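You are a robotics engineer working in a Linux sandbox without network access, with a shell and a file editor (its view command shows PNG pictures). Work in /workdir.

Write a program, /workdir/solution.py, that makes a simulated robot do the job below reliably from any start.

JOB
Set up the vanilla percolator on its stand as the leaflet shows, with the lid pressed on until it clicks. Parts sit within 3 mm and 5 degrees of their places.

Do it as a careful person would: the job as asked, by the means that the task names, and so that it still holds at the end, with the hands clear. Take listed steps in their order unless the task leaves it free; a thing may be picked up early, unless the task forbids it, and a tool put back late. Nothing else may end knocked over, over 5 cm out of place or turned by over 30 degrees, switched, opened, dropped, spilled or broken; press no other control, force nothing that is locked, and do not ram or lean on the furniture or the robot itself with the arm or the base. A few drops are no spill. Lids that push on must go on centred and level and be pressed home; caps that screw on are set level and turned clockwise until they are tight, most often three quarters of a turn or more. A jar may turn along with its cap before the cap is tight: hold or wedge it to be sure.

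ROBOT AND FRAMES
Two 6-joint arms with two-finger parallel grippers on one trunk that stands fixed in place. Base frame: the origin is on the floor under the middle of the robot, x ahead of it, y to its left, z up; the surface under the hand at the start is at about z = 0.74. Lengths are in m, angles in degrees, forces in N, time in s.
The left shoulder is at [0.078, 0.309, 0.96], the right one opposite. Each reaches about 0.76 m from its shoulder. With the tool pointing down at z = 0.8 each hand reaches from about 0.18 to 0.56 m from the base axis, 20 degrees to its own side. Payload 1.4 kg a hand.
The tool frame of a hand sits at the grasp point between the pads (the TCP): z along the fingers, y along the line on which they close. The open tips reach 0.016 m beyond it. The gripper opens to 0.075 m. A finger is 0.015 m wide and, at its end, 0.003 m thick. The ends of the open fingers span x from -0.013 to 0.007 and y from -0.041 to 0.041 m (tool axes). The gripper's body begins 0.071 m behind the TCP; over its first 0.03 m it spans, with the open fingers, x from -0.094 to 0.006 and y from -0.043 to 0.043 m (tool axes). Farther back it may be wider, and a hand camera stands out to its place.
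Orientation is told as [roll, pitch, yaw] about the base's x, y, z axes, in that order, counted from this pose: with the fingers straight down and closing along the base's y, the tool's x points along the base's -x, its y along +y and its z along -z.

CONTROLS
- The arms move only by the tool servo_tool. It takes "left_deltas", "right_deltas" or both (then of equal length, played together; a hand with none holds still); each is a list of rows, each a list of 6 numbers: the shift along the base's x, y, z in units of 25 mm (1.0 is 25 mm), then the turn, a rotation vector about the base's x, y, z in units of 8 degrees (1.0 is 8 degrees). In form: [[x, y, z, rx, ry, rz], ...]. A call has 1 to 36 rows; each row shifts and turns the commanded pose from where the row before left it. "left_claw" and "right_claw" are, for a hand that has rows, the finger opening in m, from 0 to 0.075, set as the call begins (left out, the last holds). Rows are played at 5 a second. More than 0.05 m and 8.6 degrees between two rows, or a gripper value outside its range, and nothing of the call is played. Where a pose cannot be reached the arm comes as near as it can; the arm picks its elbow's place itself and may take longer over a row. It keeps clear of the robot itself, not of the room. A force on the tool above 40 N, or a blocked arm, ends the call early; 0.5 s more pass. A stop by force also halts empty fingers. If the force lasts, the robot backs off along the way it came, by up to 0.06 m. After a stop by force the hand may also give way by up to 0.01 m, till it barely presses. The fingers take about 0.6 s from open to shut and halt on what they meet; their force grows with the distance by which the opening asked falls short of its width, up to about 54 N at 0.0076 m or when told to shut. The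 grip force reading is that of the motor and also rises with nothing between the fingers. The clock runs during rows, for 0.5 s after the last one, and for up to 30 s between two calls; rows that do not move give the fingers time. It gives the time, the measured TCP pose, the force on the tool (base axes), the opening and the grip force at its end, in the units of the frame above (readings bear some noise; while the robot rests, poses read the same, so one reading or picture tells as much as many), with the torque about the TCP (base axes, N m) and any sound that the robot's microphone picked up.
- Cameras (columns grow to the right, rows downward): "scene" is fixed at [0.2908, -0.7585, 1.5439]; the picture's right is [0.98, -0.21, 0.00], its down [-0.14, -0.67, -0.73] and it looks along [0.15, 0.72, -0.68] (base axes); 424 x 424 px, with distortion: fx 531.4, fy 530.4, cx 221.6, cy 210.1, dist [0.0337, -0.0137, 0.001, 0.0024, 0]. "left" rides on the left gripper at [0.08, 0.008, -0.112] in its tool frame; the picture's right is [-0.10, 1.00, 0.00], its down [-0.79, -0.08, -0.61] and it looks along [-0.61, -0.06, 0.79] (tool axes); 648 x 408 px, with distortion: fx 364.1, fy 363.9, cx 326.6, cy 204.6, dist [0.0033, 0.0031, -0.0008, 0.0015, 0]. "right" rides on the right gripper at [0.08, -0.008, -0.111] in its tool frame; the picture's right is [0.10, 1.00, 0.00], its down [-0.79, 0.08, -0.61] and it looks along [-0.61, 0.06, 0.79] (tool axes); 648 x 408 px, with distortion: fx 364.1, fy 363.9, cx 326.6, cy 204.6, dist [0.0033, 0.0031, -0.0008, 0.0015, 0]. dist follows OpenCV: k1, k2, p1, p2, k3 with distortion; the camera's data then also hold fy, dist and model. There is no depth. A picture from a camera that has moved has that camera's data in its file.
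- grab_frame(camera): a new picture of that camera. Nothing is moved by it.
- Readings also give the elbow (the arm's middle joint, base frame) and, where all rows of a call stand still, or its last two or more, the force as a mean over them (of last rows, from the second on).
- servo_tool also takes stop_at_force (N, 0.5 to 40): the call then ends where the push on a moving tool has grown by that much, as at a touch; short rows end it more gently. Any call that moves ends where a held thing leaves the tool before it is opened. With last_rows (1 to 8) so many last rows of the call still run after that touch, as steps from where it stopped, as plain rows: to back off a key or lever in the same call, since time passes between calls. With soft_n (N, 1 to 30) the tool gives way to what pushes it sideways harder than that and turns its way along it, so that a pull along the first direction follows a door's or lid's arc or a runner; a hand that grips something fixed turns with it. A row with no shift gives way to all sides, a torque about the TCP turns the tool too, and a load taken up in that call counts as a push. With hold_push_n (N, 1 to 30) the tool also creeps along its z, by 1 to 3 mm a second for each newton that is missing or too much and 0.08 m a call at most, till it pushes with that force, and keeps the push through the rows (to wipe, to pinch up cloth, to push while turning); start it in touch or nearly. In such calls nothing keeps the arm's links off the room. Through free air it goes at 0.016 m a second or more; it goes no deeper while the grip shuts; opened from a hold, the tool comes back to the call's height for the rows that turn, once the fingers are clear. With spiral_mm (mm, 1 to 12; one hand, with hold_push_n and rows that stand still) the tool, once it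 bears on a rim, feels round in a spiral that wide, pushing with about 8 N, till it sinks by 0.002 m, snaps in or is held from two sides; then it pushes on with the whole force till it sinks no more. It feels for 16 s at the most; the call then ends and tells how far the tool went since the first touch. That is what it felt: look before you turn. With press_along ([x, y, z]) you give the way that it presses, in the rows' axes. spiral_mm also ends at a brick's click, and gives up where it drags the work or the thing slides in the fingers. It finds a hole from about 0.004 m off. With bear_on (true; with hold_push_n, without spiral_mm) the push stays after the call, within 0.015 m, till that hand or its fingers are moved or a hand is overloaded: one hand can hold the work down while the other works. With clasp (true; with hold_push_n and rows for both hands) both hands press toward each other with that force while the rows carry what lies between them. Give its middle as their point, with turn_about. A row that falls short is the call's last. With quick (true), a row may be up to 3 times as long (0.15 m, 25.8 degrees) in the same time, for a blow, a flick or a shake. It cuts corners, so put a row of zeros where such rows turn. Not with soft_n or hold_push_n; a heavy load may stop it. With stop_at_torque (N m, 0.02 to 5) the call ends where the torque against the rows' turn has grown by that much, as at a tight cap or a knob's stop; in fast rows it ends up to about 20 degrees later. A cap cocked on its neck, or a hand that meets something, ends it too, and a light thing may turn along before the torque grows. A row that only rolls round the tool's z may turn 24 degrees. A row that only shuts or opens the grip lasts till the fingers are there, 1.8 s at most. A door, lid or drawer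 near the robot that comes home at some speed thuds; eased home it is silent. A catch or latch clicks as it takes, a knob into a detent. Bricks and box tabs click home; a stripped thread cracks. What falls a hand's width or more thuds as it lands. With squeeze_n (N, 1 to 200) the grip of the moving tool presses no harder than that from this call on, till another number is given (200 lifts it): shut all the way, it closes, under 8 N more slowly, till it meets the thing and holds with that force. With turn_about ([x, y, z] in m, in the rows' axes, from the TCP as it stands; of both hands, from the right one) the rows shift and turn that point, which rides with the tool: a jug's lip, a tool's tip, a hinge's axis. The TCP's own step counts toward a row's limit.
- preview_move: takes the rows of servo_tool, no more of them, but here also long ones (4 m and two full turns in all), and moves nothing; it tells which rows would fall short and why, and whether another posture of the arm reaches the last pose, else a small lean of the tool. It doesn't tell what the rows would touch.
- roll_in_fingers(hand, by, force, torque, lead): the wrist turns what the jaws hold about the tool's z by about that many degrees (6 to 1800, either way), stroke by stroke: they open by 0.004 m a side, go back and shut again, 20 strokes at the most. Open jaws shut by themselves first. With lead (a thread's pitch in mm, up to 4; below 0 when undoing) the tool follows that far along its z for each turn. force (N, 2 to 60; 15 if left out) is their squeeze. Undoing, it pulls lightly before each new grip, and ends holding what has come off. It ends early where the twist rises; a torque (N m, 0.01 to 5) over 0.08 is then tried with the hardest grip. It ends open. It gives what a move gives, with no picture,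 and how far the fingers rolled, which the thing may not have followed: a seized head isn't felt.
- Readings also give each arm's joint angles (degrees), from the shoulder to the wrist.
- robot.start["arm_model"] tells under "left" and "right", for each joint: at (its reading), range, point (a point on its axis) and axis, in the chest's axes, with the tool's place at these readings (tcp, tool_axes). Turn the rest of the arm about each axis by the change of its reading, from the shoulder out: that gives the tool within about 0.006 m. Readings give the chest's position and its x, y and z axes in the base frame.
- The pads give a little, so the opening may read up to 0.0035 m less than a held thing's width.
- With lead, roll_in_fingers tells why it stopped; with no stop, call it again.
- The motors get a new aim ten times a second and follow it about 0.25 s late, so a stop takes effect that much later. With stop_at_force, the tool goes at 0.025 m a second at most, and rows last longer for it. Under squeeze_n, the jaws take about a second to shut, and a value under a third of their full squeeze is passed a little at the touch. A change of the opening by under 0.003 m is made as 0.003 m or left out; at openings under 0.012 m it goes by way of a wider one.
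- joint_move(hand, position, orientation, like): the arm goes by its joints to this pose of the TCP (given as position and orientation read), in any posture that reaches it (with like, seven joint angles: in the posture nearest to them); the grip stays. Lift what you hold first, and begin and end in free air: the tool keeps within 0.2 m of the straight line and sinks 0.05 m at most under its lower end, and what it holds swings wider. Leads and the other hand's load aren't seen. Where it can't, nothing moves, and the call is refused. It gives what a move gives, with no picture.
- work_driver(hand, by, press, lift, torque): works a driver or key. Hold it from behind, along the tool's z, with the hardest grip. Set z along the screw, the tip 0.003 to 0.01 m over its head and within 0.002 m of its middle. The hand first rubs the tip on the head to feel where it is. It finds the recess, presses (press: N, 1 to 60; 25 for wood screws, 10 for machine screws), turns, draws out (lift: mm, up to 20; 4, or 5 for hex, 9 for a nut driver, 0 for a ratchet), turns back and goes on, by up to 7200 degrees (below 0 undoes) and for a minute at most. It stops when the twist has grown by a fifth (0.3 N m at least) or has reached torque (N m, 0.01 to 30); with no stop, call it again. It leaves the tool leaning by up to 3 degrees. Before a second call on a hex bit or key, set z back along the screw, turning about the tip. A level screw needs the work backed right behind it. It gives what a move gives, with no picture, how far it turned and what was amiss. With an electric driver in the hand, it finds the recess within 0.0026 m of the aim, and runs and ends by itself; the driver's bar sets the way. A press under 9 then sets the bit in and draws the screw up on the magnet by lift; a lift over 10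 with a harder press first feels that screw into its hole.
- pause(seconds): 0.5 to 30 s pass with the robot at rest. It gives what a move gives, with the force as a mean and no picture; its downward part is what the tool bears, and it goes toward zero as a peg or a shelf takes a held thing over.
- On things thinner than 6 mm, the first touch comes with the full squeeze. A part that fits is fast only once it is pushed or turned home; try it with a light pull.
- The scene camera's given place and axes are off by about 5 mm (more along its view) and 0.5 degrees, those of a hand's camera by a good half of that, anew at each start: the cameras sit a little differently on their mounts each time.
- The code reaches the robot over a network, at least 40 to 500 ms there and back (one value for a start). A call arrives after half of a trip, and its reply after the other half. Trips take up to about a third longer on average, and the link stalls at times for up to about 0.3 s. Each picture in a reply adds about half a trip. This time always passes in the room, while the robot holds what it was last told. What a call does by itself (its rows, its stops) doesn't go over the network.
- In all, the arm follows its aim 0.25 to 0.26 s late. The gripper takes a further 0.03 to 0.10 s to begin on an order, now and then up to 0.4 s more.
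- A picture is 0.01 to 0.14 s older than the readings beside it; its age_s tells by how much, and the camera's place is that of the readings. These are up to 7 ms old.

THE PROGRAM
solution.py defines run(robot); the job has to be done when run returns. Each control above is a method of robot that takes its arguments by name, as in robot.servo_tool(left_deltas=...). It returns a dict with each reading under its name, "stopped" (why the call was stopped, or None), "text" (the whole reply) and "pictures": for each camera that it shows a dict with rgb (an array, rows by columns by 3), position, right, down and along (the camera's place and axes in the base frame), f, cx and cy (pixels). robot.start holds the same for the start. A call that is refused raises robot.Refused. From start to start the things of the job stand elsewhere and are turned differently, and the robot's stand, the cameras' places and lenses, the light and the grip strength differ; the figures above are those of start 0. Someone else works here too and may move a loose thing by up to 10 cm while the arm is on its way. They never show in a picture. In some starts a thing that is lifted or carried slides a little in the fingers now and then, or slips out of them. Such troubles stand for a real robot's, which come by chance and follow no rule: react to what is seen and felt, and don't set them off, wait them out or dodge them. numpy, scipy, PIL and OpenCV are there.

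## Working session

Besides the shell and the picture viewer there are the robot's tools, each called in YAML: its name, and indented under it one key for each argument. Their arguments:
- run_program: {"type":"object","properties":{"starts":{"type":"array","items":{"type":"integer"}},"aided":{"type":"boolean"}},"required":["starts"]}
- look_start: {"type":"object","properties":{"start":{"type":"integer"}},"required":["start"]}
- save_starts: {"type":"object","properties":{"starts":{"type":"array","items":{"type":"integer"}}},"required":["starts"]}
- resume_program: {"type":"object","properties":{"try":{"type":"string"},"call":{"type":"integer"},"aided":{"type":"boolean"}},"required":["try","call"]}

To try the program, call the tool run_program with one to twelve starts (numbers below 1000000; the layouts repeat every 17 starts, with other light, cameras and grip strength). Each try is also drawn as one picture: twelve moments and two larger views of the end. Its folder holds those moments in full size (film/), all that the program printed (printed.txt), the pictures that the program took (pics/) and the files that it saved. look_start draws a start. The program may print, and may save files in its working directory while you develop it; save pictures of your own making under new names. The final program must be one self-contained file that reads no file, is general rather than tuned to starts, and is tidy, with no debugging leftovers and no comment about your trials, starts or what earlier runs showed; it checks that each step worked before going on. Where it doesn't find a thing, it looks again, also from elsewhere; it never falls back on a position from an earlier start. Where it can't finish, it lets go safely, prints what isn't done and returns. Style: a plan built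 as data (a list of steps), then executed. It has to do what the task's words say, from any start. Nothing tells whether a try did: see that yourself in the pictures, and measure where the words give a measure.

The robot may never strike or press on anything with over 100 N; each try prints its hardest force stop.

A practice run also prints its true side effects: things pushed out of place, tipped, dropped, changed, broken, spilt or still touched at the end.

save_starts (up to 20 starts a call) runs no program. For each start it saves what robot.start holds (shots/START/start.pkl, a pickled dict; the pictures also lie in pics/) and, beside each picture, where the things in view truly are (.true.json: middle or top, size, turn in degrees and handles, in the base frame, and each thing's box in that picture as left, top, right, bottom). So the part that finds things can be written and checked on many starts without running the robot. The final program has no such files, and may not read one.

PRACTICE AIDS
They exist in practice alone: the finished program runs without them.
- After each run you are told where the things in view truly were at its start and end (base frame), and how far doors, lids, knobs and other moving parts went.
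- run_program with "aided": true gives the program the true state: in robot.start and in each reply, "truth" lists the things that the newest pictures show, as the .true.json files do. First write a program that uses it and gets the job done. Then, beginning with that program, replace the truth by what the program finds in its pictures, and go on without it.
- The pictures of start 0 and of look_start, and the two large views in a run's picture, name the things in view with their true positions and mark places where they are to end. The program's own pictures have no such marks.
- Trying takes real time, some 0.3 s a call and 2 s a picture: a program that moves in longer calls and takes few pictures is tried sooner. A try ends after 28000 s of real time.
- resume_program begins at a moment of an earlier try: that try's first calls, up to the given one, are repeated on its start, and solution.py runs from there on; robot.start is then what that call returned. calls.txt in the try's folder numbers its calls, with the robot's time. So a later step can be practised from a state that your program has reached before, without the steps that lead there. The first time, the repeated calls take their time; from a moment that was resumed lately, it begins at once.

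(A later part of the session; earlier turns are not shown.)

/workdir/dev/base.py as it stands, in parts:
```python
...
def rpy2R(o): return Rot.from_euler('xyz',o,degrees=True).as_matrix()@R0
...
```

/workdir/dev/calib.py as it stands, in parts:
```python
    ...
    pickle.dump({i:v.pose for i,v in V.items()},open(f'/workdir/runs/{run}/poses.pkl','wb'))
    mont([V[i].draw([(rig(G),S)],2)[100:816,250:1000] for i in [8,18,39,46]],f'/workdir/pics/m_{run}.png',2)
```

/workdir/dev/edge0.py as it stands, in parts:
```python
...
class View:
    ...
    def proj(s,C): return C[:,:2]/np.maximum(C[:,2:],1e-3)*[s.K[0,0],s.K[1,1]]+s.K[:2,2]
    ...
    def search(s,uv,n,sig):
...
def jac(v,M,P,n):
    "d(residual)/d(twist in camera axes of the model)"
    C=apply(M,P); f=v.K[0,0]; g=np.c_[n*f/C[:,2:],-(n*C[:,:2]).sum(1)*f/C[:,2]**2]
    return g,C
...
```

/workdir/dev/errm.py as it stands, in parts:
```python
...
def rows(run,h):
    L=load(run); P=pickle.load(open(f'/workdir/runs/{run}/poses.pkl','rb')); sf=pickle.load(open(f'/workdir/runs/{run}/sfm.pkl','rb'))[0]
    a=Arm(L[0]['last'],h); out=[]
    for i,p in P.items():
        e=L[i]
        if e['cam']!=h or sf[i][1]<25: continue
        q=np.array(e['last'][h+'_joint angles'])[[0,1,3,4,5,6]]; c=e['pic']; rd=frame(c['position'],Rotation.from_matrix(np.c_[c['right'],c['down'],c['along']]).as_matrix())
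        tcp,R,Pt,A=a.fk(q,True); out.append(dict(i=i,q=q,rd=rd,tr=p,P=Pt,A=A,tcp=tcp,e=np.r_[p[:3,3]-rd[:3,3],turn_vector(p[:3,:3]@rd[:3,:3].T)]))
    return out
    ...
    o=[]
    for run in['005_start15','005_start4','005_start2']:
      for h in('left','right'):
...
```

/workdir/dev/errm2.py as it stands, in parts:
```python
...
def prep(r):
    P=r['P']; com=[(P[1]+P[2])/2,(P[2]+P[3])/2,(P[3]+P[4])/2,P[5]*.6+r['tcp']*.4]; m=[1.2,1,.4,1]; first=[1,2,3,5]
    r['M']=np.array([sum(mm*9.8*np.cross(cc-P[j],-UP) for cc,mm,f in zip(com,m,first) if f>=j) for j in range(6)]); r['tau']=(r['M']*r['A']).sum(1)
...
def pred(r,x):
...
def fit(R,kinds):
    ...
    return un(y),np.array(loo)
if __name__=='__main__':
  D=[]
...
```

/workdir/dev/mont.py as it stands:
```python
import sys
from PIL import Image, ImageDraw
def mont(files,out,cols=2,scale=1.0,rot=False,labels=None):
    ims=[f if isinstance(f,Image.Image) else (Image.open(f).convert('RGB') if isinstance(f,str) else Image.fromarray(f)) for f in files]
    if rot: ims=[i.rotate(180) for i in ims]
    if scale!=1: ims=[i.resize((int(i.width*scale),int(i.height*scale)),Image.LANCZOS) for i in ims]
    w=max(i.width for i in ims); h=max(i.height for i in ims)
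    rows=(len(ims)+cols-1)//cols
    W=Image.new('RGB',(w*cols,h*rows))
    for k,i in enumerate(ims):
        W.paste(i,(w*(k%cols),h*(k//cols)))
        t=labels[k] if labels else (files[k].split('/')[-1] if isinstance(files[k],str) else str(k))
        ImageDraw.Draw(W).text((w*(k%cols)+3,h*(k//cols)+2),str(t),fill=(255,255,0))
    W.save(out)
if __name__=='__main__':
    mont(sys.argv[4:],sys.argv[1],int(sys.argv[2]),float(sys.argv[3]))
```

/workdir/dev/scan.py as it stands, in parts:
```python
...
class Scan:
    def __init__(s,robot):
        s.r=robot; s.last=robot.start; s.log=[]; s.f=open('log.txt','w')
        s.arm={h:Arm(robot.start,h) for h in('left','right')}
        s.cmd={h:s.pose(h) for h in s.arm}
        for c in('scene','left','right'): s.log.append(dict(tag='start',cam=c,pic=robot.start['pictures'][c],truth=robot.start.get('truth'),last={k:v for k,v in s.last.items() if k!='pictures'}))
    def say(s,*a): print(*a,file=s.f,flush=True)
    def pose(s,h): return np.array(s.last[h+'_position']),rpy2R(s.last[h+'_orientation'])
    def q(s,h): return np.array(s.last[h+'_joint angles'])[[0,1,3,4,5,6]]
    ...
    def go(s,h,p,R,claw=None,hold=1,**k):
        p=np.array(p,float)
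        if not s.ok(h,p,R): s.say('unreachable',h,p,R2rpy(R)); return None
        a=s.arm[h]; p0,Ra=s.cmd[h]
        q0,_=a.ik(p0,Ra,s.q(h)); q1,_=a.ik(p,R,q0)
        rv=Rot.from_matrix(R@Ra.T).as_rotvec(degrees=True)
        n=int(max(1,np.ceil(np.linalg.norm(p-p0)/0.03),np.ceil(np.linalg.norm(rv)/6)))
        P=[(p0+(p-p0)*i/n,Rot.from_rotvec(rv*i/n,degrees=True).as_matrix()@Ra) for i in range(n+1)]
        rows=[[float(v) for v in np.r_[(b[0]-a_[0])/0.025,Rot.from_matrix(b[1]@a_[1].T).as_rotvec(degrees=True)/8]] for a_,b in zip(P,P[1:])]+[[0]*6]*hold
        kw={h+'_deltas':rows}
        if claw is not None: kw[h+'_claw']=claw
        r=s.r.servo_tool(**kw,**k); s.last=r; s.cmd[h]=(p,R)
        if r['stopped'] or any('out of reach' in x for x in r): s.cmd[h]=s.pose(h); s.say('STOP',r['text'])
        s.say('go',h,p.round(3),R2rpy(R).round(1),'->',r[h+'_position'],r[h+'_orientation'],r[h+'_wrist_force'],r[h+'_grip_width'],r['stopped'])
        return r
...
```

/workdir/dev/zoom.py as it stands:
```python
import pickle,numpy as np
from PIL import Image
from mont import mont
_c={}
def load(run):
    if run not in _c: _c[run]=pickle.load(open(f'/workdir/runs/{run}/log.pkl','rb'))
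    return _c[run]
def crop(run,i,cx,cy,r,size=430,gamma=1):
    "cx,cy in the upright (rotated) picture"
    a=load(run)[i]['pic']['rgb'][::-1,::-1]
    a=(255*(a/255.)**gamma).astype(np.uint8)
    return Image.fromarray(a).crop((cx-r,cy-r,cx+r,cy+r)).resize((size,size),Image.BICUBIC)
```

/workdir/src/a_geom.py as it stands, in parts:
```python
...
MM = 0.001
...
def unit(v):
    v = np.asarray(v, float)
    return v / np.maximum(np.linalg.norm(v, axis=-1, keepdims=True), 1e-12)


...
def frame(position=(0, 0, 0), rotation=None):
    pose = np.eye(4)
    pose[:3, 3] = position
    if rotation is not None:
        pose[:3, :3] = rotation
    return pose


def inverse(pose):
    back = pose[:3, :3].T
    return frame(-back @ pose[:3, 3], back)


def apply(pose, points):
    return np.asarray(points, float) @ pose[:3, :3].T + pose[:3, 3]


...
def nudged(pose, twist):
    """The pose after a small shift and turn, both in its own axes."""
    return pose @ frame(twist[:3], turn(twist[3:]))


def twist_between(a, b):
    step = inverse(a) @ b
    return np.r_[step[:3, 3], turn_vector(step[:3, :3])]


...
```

run_program:
  starts: [13,20]
  aided: true

```text
start 13: the program ran to its end; ended at 167 s after 111 calls; force stops 0; side effects: none; picture: runs/006_start13/film.png
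truly, at the start (base frame, m): receiving beaker middle [0.456, 0.294, 0.773], turned -32.0 degrees; bridge plate middle [0.59, 0.16, 0.76], turned -90.0 degrees; percolator body middle [0.445, 0.136, 0.793], turned -57.0 degrees; stemmed sieve middle [0.407, 0.044, 0.789], turned 153.0 degrees; vanilla basket middle [0.434, -0.404, 0.761], turned -4.0 degrees; spreader disc middle [0.507, -0.162, 0.754], turned -116.0 degrees; percolator lid middle [0.601, -0.326, 0.776], turned -159.0 degrees; percolator stand middle [0.51, -0.04, 0.799], turned -90.0 degrees; percolator board middle [0.53, -0.04, 0.76], turned -90.0 degrees; cheesecloth middle [0.58, 0.459, 0.768], its own corners [[0.564, 0.44, 0.749], [0.523, 0.351, 0.744], [0.556, 0.523, 0.77], [0.62, 0.607, 0.741]], 21% lying open; tape dispenser middle [0.3, -0.6, 0.936], turned 90.0 degrees; stapler middle [0.51, -0.61, 0.916], turned 80.0 degrees; stapler arm middle [0.51, -0.609, 0.941], turned to -0.0 degrees (shut 0.0, open 9.0)
truly, at the end (base frame, m): bridge plate middle [0.59, 0.16, 0.76], turned -90.0 degrees; percolator body middle [0.445, 0.136, 0.793], turned -57.0 degrees; stemmed sieve middle [0.407, 0.044, 0.789], turned 153.0 degrees; vanilla basket middle [0.434, -0.404, 0.761], turned -4.0 degrees; spreader disc middle [0.507, -0.162, 0.754], turned -116.0 degrees; percolator lid middle [0.601, -0.326, 0.776], turned -159.0 degrees; tape dispenser middle [0.3, -0.6, 0.936], turned 90.0 degrees; stapler middle [0.51, -0.61, 0.916], turned 80.0 degrees; stapler arm middle [0.51, -0.609, 0.941], turned to -0.0 degrees (shut 0.0, open 9.0); cheesecloth middle [0.58, 0.459, 0.768], its own corners [[0.564, 0.44, 0.749], [0.523, 0.351, 0.744], [0.556, 0.523, 0.77], [0.62, 0.607, 0.741]],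 21% lying open; percolator stand middle [0.51, -0.04, 0.799], turned -90.0 degrees
truly, parts that move: stapler arm turns from 0 (shut) to 9 (open) degrees: -0 at the start, -0 to -0 on the way, -0 at the end

start 20: the program ran to its end; ended at 116 s after 103 calls; force stops 0; side effects: none; picture: runs/006_start20/film.png
truly, at the start (base frame, m): receiving beaker middle [0.375, 0.049, 0.773], turned -174.0 degrees; bridge plate middle [0.59, 0.06, 0.76], turned -90.0 degrees; percolator body middle [0.501, 0.261, 0.767], turned -162.0 degrees; stemmed sieve middle [0.413, -0.282, 0.789], turned 104.0 degrees; vanilla basket middle [0.542, -0.385, 0.78], turned -118.0 degrees; spreader disc middle [0.592, -0.262, 0.76], turned -108.0 degrees; percolator lid middle [0.647, -0.424, 0.776], turned 34.0 degrees; tape dispenser middle [0.3, -0.7, 0.936], turned 90.0 degrees; cheesecloth middle [0.581, 0.359, 0.767], its own corners [[0.564, 0.341, 0.749], [0.528, 0.252, 0.741], [0.557, 0.423, 0.77], [0.62, 0.507, 0.741]], 21% lying open; stapler middle [0.51, -0.71, 0.916], turned 80.0 degrees; stapler arm middle [0.51, -0.709, 0.941], turned to -0.0 degrees (shut 0.0, open 9.0)
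truly, at the end (base frame, m): bridge plate middle [0.59, 0.06, 0.76], turned -90.0 degrees; percolator body middle [0.501, 0.261, 0.767], turned -162.0 degrees; stemmed sieve middle [0.413, -0.282, 0.789], turned 104.0 degrees; vanilla basket middle [0.542, -0.385, 0.78], turned -118.0 degrees; spreader disc middle [0.592, -0.262, 0.76], turned -108.0 degrees; percolator lid middle [0.647, -0.424, 0.776], turned 34.0 degrees; tape dispenser middle [0.3, -0.7, 0.936], turned 90.0 degrees; cheesecloth middle [0.581, 0.359, 0.767], its own corners [[0.564, 0.341, 0.749], [0.528, 0.252, 0.741], [0.557, 0.423, 0.77], [0.62, 0.507, 0.741]], 21% lying open; percolator stand middle [0.51, -0.14, 0.799], turned -90.0 degrees; percolator board middle [0.53, -0.14, 0.76], turned -90.0 degrees
truly, parts that move: stapler arm turns from 0 (shut) to 9 (open) degrees: -0 at the start, -0 to -0 on the way, -0 at the end
```

```bash
cd /workdir/dev; grep -E 'unreach|STOP' ../runs/006*/log.txt | cut -c1-150; python3 - <<'E'
from zoom import *
L=load('006_start13')
I=[i for i,e in enumerate(L) if e['tag']=='other' and e['cam']=='right']
g=lambda a:(255*(a/255.)**.6).astype(np.uint8)
mont([g(L[i]['pic']['rgb']) for i in I],'../pics/m.png',2,1.1,rot=True,labels=I)
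for e in L:
    for t in e['truth']:
        if 'leaflet' in t['name']: lf=t
print(lf)
E
```

```text
../runs/006_start20/log.txt:unreachable left [ 0.463504   -0.01662808  0.91408237] [  0.         -15.         -69.34974432]
../runs/006_start20/log.txt:unreachable left [ 0.38560458 -0.09631606  0.91408237] [-1.59027734e-15 -1.50000000e+01 -1.93497443e+01]
../runs/006_start20/log.txt:unreachable left [ 0.44977414 -0.08112587  0.89777026] [-3.18055468e-15 -1.50000000e+01 -4.43497443e+01]
../runs/006_start20/log.txt:unreachable left [ 0.42194342 -0.05391981  0.93521521] [  0.         -10.         -44.34974432]
{'name': 'percolator leaflet', 'centre': [0.799, -0.029, 0.873], 'size': [0.42, 0.193, 0.265], 'yaw': -93.0, 'tilt': 0, 'foot_top_z': [0.74, 1.005]}
```

View /workdir/pics/m.png

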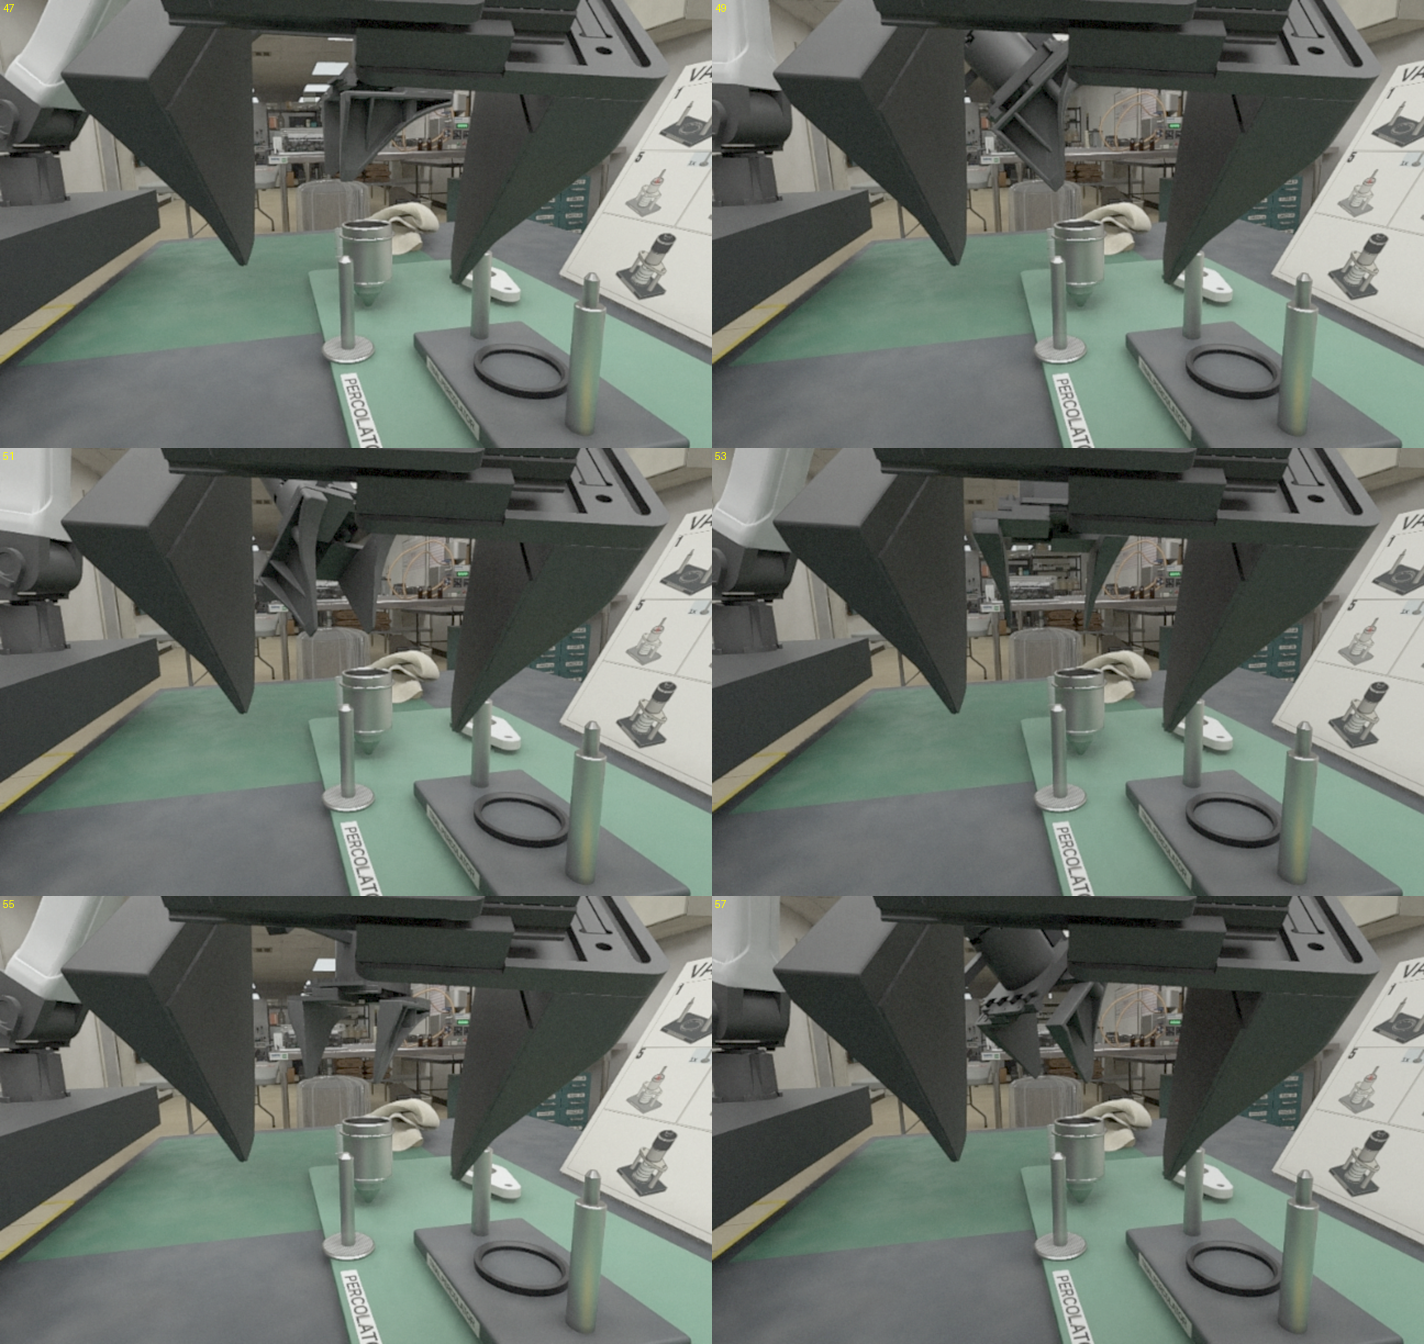

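```bash
cd /workdir/dev; export OMP_NUM_THREADS=1 OPENBLAS_NUM_THREADS=1; sed -i "s/G0=dict(br=12.*/G0=dict(br=11.1,be=0.8,be2=0.1,bz=3.6,bh2=15.3,bh=16.5,pr=6.93,ph=85.4,nr=3.42,nh=100.2,tr=1.5,th=103.2,ri=24.75,ro=30,rh=20.8,py=55.1,lx=-109.1,ly=0,lw=6.24,ll=50.2)/" calib.py
sed -i "s/\[8,18,39,46\]/[8,12,27,29]/" calib.py
for r in 006_start13 006_start20; do (python3 sfm.py $r >/dev/null; python3 calib.py $r) & done; wait
cat > fing.py <<'E'
from errm2 import *
def model(run,h):
    R=rows(run,h)
    for a,b in zip(R,R[1:]): b['dq']=b['q']-a['q']
    for r in R: prep(r)
    x,res=fit(R,'qcbgs'); return x
def true(run,x,e,h):
    a=Arm(load(run)[0]['last'],h); q=np.array(e['last'][h+'_joint angles'])[[0,1,3,4,5,6]]; tcp,R,Pt,A=a.fk(q,True)
    T=frame(e['last'][h+'_position'],rpy2R(e['last'][h+'_orientation'])); r=dict(q=q,P=Pt,A=A,tcp=tcp,rd=T); prep(r)
    tool=pred(r,{k:v for k,v in x.items() if k!='c'})
    if e['cam']!=h: return tool
    c=e['pic']; r['rd']=frame(c['position'],Rotation.from_matrix(np.c_[c['right'],c['down'],c['along']]).as_matrix()); return tool,pred(r,x)
if __name__=='__main__':
    run='006_start13'; L=load(run); X={h:model(run,h) for h in('left','right')}; print({h:X[h]['c'][:3]*1e3 for h in X}); out=[]
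    for i,kind in((47,'y'),(53,'x')):
        e=L[i]; v=View(e); v.pose=true(run,X['right'],e,'right')[1]; T=true(run,X['left'],e,'left')
        a,b=np.meshgrid(np.arange(-110,110,.3),np.arange(-150,40,.3))
        P=np.c_[a.ravel(),0*a.ravel()-37.5,b.ravel()] if kind=='y' else np.c_[0*a.ravel()-5,a.ravel(),b.ravel()]
        uv=v.proj(apply(inverse(v.pose)@T,P*MM)).astype(np.float32).reshape(*a.shape,2); im=cv2.remap((255*(v.rgb/255.)**.5).astype(np.uint8),uv[...,0],uv[...,1],cv2.INTER_CUBIC)
        for g in range(-100,101,20): cv2.line(im,(int((g+110)/.3),0),(int((g+110)/.3),900),(255,255*(g!=0),0),1); cv2.putText(im,str(g),(int((g+110)/.3),12),0,.4,(255,255,0))
        for g in range(-140,41,20): cv2.line(im,(0,int((g+150)/.3)),(900,int((g+150)/.3)),(255,255*(g!=0),0),1); cv2.putText(im,str(g),(0,int((g+150)/.3)),0,.4,(255,255,0))
        out.append(im)
    mont(out,'../pics/m.png',2)
    I=[i for i,e in enumerate(L) if e['tag']=='open']; print(I,[L[i]['last'][L[i]['cam']+'_grip_width'] for i in I])
    mont([(255*(L[i]['pic']['rgb']/255.)**.6).astype(np.uint8) for i in (I[0],I[2],I[5],I[7],I[9],I[11])],'../pics/m2.png',2)
E
python3 fing.py
```

```text
inl 0.77 med 0.3
inl 0.84 med 0.21
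{'br': 11.14, 'be': 0.74, 'be2': -0.24, 'bz': 4.15, 'bh2': 15.34, 'bh': 16.83, 'pr': 6.91, 'ph': 85.47, 'nr': 3.42, 'nh': 100.18, 'tr': 1.48, 'th': 103.09, 'ri': 24.77, 'ro': 30.23, 'rh': 20.8, 'py': 55.08, 'lx': -109.12, 'ly': 0.06, 'lw': 6.19, 'll': 50.2}
inl 0.74 med 0.32
inl 0.8 med 0.24
{'br': 11.26, 'be': 0.96, 'be2': 0.19, 'bz': 3.68, 'bh2': 15.51, 'bh': 16.8, 'pr': 6.93, 'ph': 85.67, 'nr': 3.39, 'nh': 100.27, 'tr': 1.49, 'th': 103.35, 'ri': 24.76, 'ro': 30.0, 'rh': 20.69, 'py': 55.14, 'lx': -109.07, 'ly': 0.06, 'lw': 6.19, 'll': 50.27}
{'left': array([-0.75, -3.26,  7.7 ]), 'right': array([-1.79,  0.58, -1.01])}
[14, 15, 16, 17, 18, 19, 20, 21, 22, 23, 24, 25, 35, 36, 37, 38, 39, 40, 41, 42, 43, 44, 45, 46] [0.075, 0.06, 0.0451, 0.0299, 0.015, 0.0, 0.0, 0.015, 0.0299, 0.0451, 0.06, 0.075, 0.075, 0.06, 0.0451, 0.0299, 0.015, 0.0, 0.0, 0.015, 0.0299, 0.0451, 0.06, 0.075]
```

View /workdir/pics/m.png

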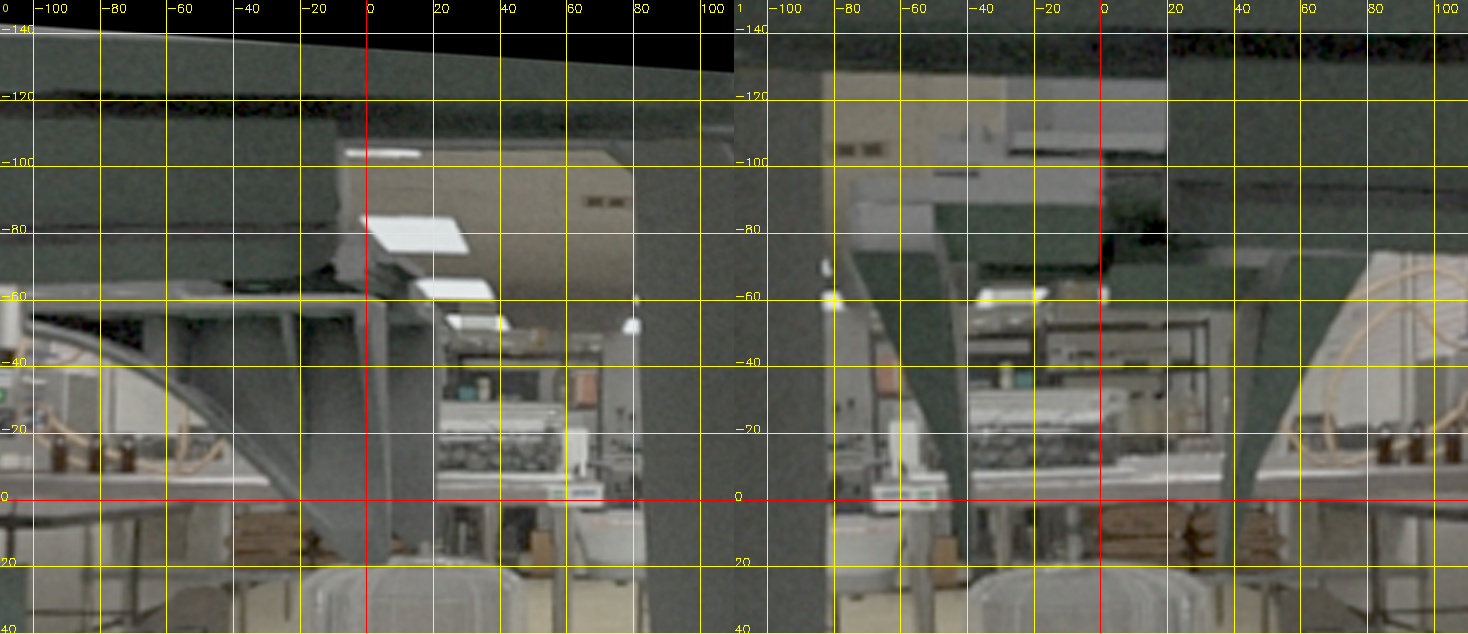

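View /workdir/pics/m2.png

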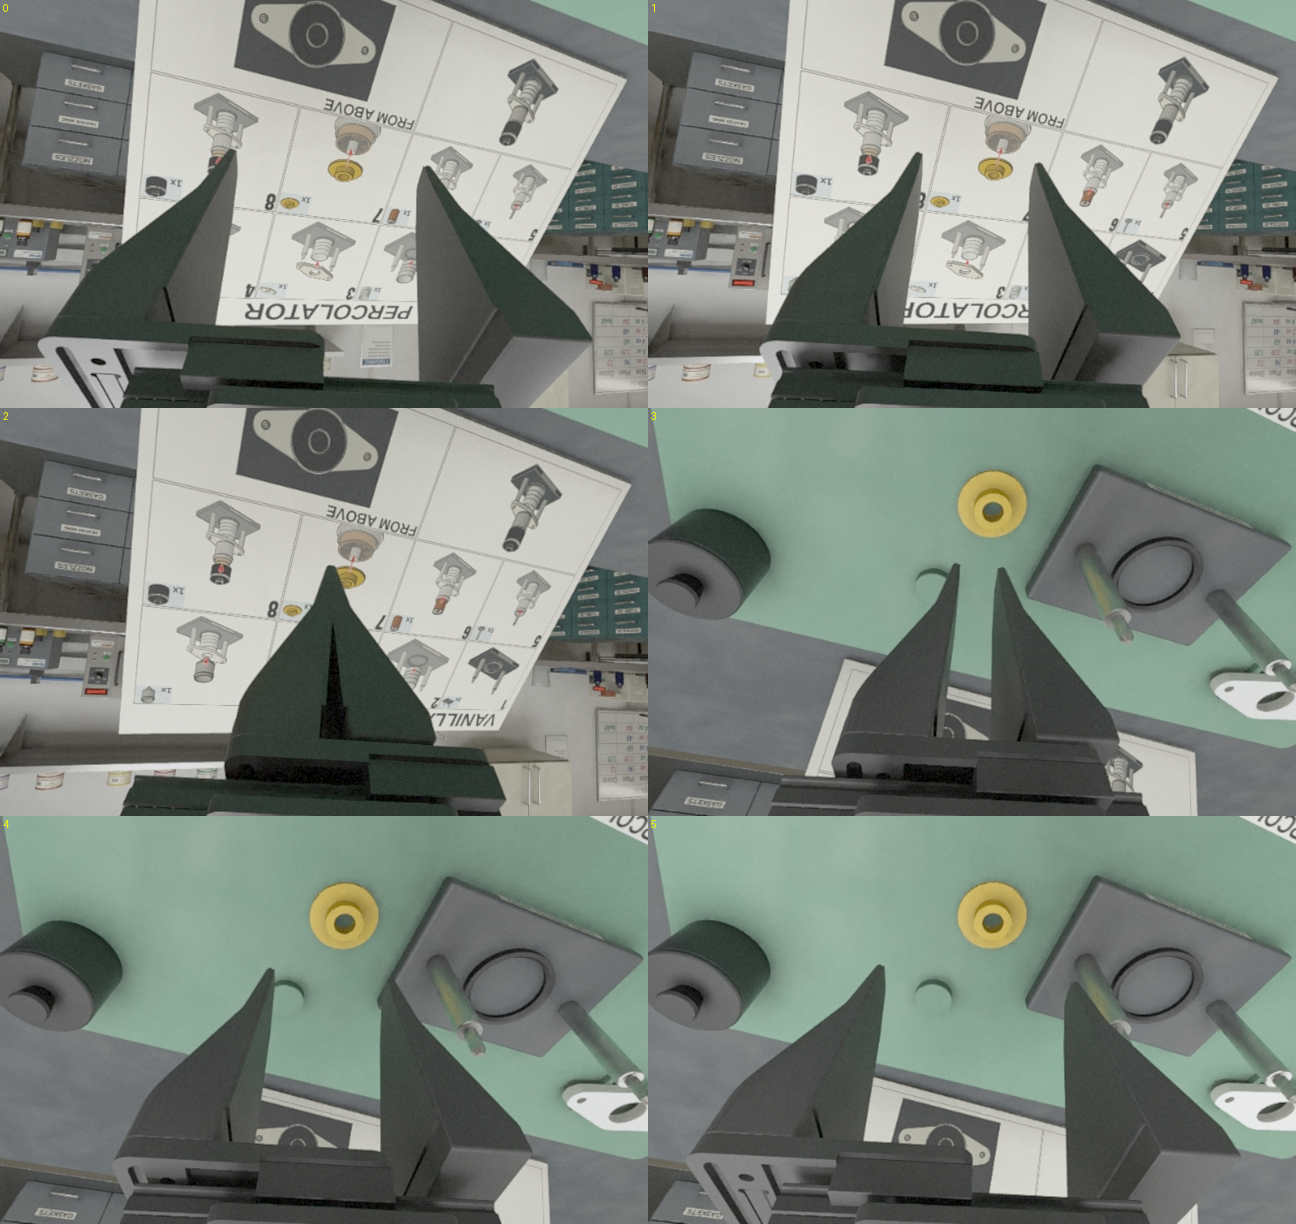

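```bash
cd /workdir/dev; export OMP_NUM_THREADS=1 OPENBLAS_NUM_THREADS=1; cat > fing2.py <<'E'
from edge0 import *; from zoom import *; from base import rpy2R
np.set_printoptions(precision=1,suppress=True,linewidth=200)
Z=[16,8,-5,-20,-40,-58]
G0=dict(t0=3,t1=4.5,t2=7,t3=13,t4=21,t5=29,f0=-7,f1=-16,f2=-29,f3=-44,f4=-66,f5=-94,i3=.7,i4=2,i5=3,b0=5,b5=5)
def pts(g,w):
    P=[];T=[];I=[]
    for sg in(1,-1):
        yi=np.array([0,0,0,g['i3'],g['i4'],g['i5']])+w*500; yo=np.array([g[f't{k}'] for k in range(6)])+w*500; xb=np.interp(Z,[-58,16],[g['b5'],g['b0']]); xf=[g[f'f{k}'] for k in range(6)]
        lines=[np.c_[xb,sg*yo,Z],np.c_[xf,sg*yi,Z],np.c_[xb,sg*yi,Z],np.array([[xb[0],sg*yi[0],16],[xb[0],sg*yo[0],16]]),np.array([[xb[0],sg*yi[0],16],[xf[0],sg*yi[0],16]])]
        for k,l in enumerate(lines):
            if k in(1,4) and w<.025: continue
            if k==2: continue
            for a,b in zip(l,l[1:]):
                m=3 if k==3 else 6; t=(np.arange(m)+.5)/m; P.append(a+np.outer(t,b-a)); T.append(np.tile(unit(b-a),(m,1))); I+=[k]*m
    return np.vstack(P)*MM,np.vstack(T),np.array(I)
def toolpose(e):
    h=e['cam']; return frame(e['last'][h+'_position'],rpy2R(e['last'][h+'_orientation']))
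sets=[]
def addset(es):
    V=[View(e) for e in es]; M=inverse(V[0].read)@toolpose(es[0]); sets.append(dict(V=V,M0=M,M=M.copy(),w=[e['last'][e['cam']+'_grip_width'] for e in es]))
for run in['006_start13','006_start20']:
    for h in('left','right'): addset([e for e in load(run) if e['cam']==h and e['tag']=='open'])
for run in['005_start15','005_start4','005_start2']:
    for h in('left','right'): addset([e for e in load(run) if e['cam']==h][3::3])
for i in range(17):
    st=pickle.load(open(f'/workdir/shots/{i}/start.pkl','rb')); addset([dict(cam='left',pic=st['pictures']['left'],last=st)])
G=G0; keys=list(G); nk=len(keys); ns=len(sets)
for it,sig in enumerate([10,10,8,8,6,5,4,4,3,3,2,2,1.5,1.5,1,1,1]):
    H=np.zeros((6*ns+nk,)*2); g=np.zeros(6*ns+nk); R=[]
    for a,st in enumerate(sets):
        M=st['M']
        for v,w_ in zip(st['V'],st['w']):
            P,T,I=pts(G,w_); uv=v.proj(apply(M,P)); t=unit(v.proj(apply(M,P+T*1e-4))-uv); n=np.c_[t[:,1],-t[:,0]]
            off,w=v.search(uv,n,sig); gg,C=jac(v,M,P,n); gg=gg@M[:3,:3]; J=np.zeros((len(P),6+nk)); J[:,:6]=np.c_[gg,np.cross(P,gg)]
            if it>3:
                for k,kk in enumerate(keys): J[:,6+k]=((pts({**G,kk:G[kk]+.1},w_)[0]-P)*gg).sum(1)/.1
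            R.append(np.c_[I,off,w]); w=w/(1+(off/sig)**2)**2/max(sig*.5,.5)**2; sel=np.r_[6*a:6*a+6,6*ns:6*ns+nk]; H[np.ix_(sel,sel)]+=J.T@(J*w[:,None]); g[sel]+=J.T@(w*off)
        W=1/np.repeat([.003,.006],3)**2; H[6*a:6*a+6,6*a:6*a+6]+=np.diag(W); g[6*a:6*a+6]-=W*twist_between(st['M0'],M)
    H[6*ns:,6*ns:]+=np.eye(nk)*.5; x=np.linalg.solve(H,g)
    for a,st in enumerate(sets): st['M']=nudged(st['M'],x[6*a:6*a+6])
    G={k:G[k]+x[6*ns+j] for j,k in enumerate(keys)}
R=np.vstack(R); print({k:round(float(v),1) for k,v in G.items()},[(i,(abs(R[R[:,0]==i,1])<.7).mean().round(2)) for i in(0,1,3,4)])
D=np.array([twist_between(st['M0'],st['M'])*np.repeat([1e3,57.3],3) for st in sets]); print(D[:10]); print(D.mean(0),D.std(0)); print(np.array([inverse(st['M0'])[:3,3]*1e3 for st in sets[:12]]).T)
out=[]
for a,k in((1,0),(1,9),(0,7),(2,1)):
    st=sets[a]; v=st['V'][k]; im=cv2.resize((255*(v.rgb/255.)**.6).astype(np.uint8),None,fx=2,fy=2,interpolation=cv2.INTER_CUBIC)
    for u in v.proj(apply(st['M'],pts(G,st['w'][k])[0])): cv2.circle(im,tuple((u*2+.5).round().astype(int)),1,(255,0,0),-1)
    out.append(im[250:700,270:1000])
mont(out,'../pics/m.png',2)
E
python3 fing2.py
```

```text
{'t0': 2.7, 't1': 4.2, 't2': 6.2, 't3': 11.0, 't4': 19.5, 't5': 26.4, 'f0': -5.6, 'f1': -13.4, 'f2': -23.0, 'f3': -39.0, 'f4': -55.7, 'f5': -88.1, 'i3': 1.5, 'i4': 2.4, 'i5': 2.9, 'b0': 5.0, 'b5': 5.7} [(0, np.float64(0.83)), (1, np.float64(0.86)), (3, np.float64(0.95)), (4, np.float64(0.97))]
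[[ 3.1  1.9 -5.8 -0.2 -0.2 -0.2]
 [ 2.2  1.4 -1.1  0.1 -0.2  0.2]
 [ 1.2  1.3 -3.7  0.2  0.2  0.2]
 [ 0.5 -1.1 -2.3  0.2 -0.4  0.2]
 [ 5.2 -1.6 -3.3  0.1 -0.1  0.1]
 [-0.9 -0.5 -1.3  0.1 -0.3  0.1]
 [-3.   5.   1.2 -0.1 -0.  -0.1]
 [-2.  -0.   0.4  0.  -0.2 -0. ]
 [-0.3  1.7  0.3 -0.3 -0.1  0.1]
 [ 0.7  2.7 -0.4  0.1  0.   0.5]]
[ 0.   0.3 -0.1 -0.   0.   0.1] [2.9 2.3 3.6 0.2 0.2 0.2]
[[  80.4   80.7   79.6   79.9   80.9   79.4   80.5   79.5   80.2   80.2   79.6   79.6]
 [   7.4   -7.5    9.5   -7.5    8.4   -7.8    9.    -7.9    8.2   -7.3    7.1    8.8]
 [-112.7 -111.7 -112.3 -110.9 -112.6 -111.1 -112.6 -111.  -112.3 -111.4 -112.4 -112.3]]
```

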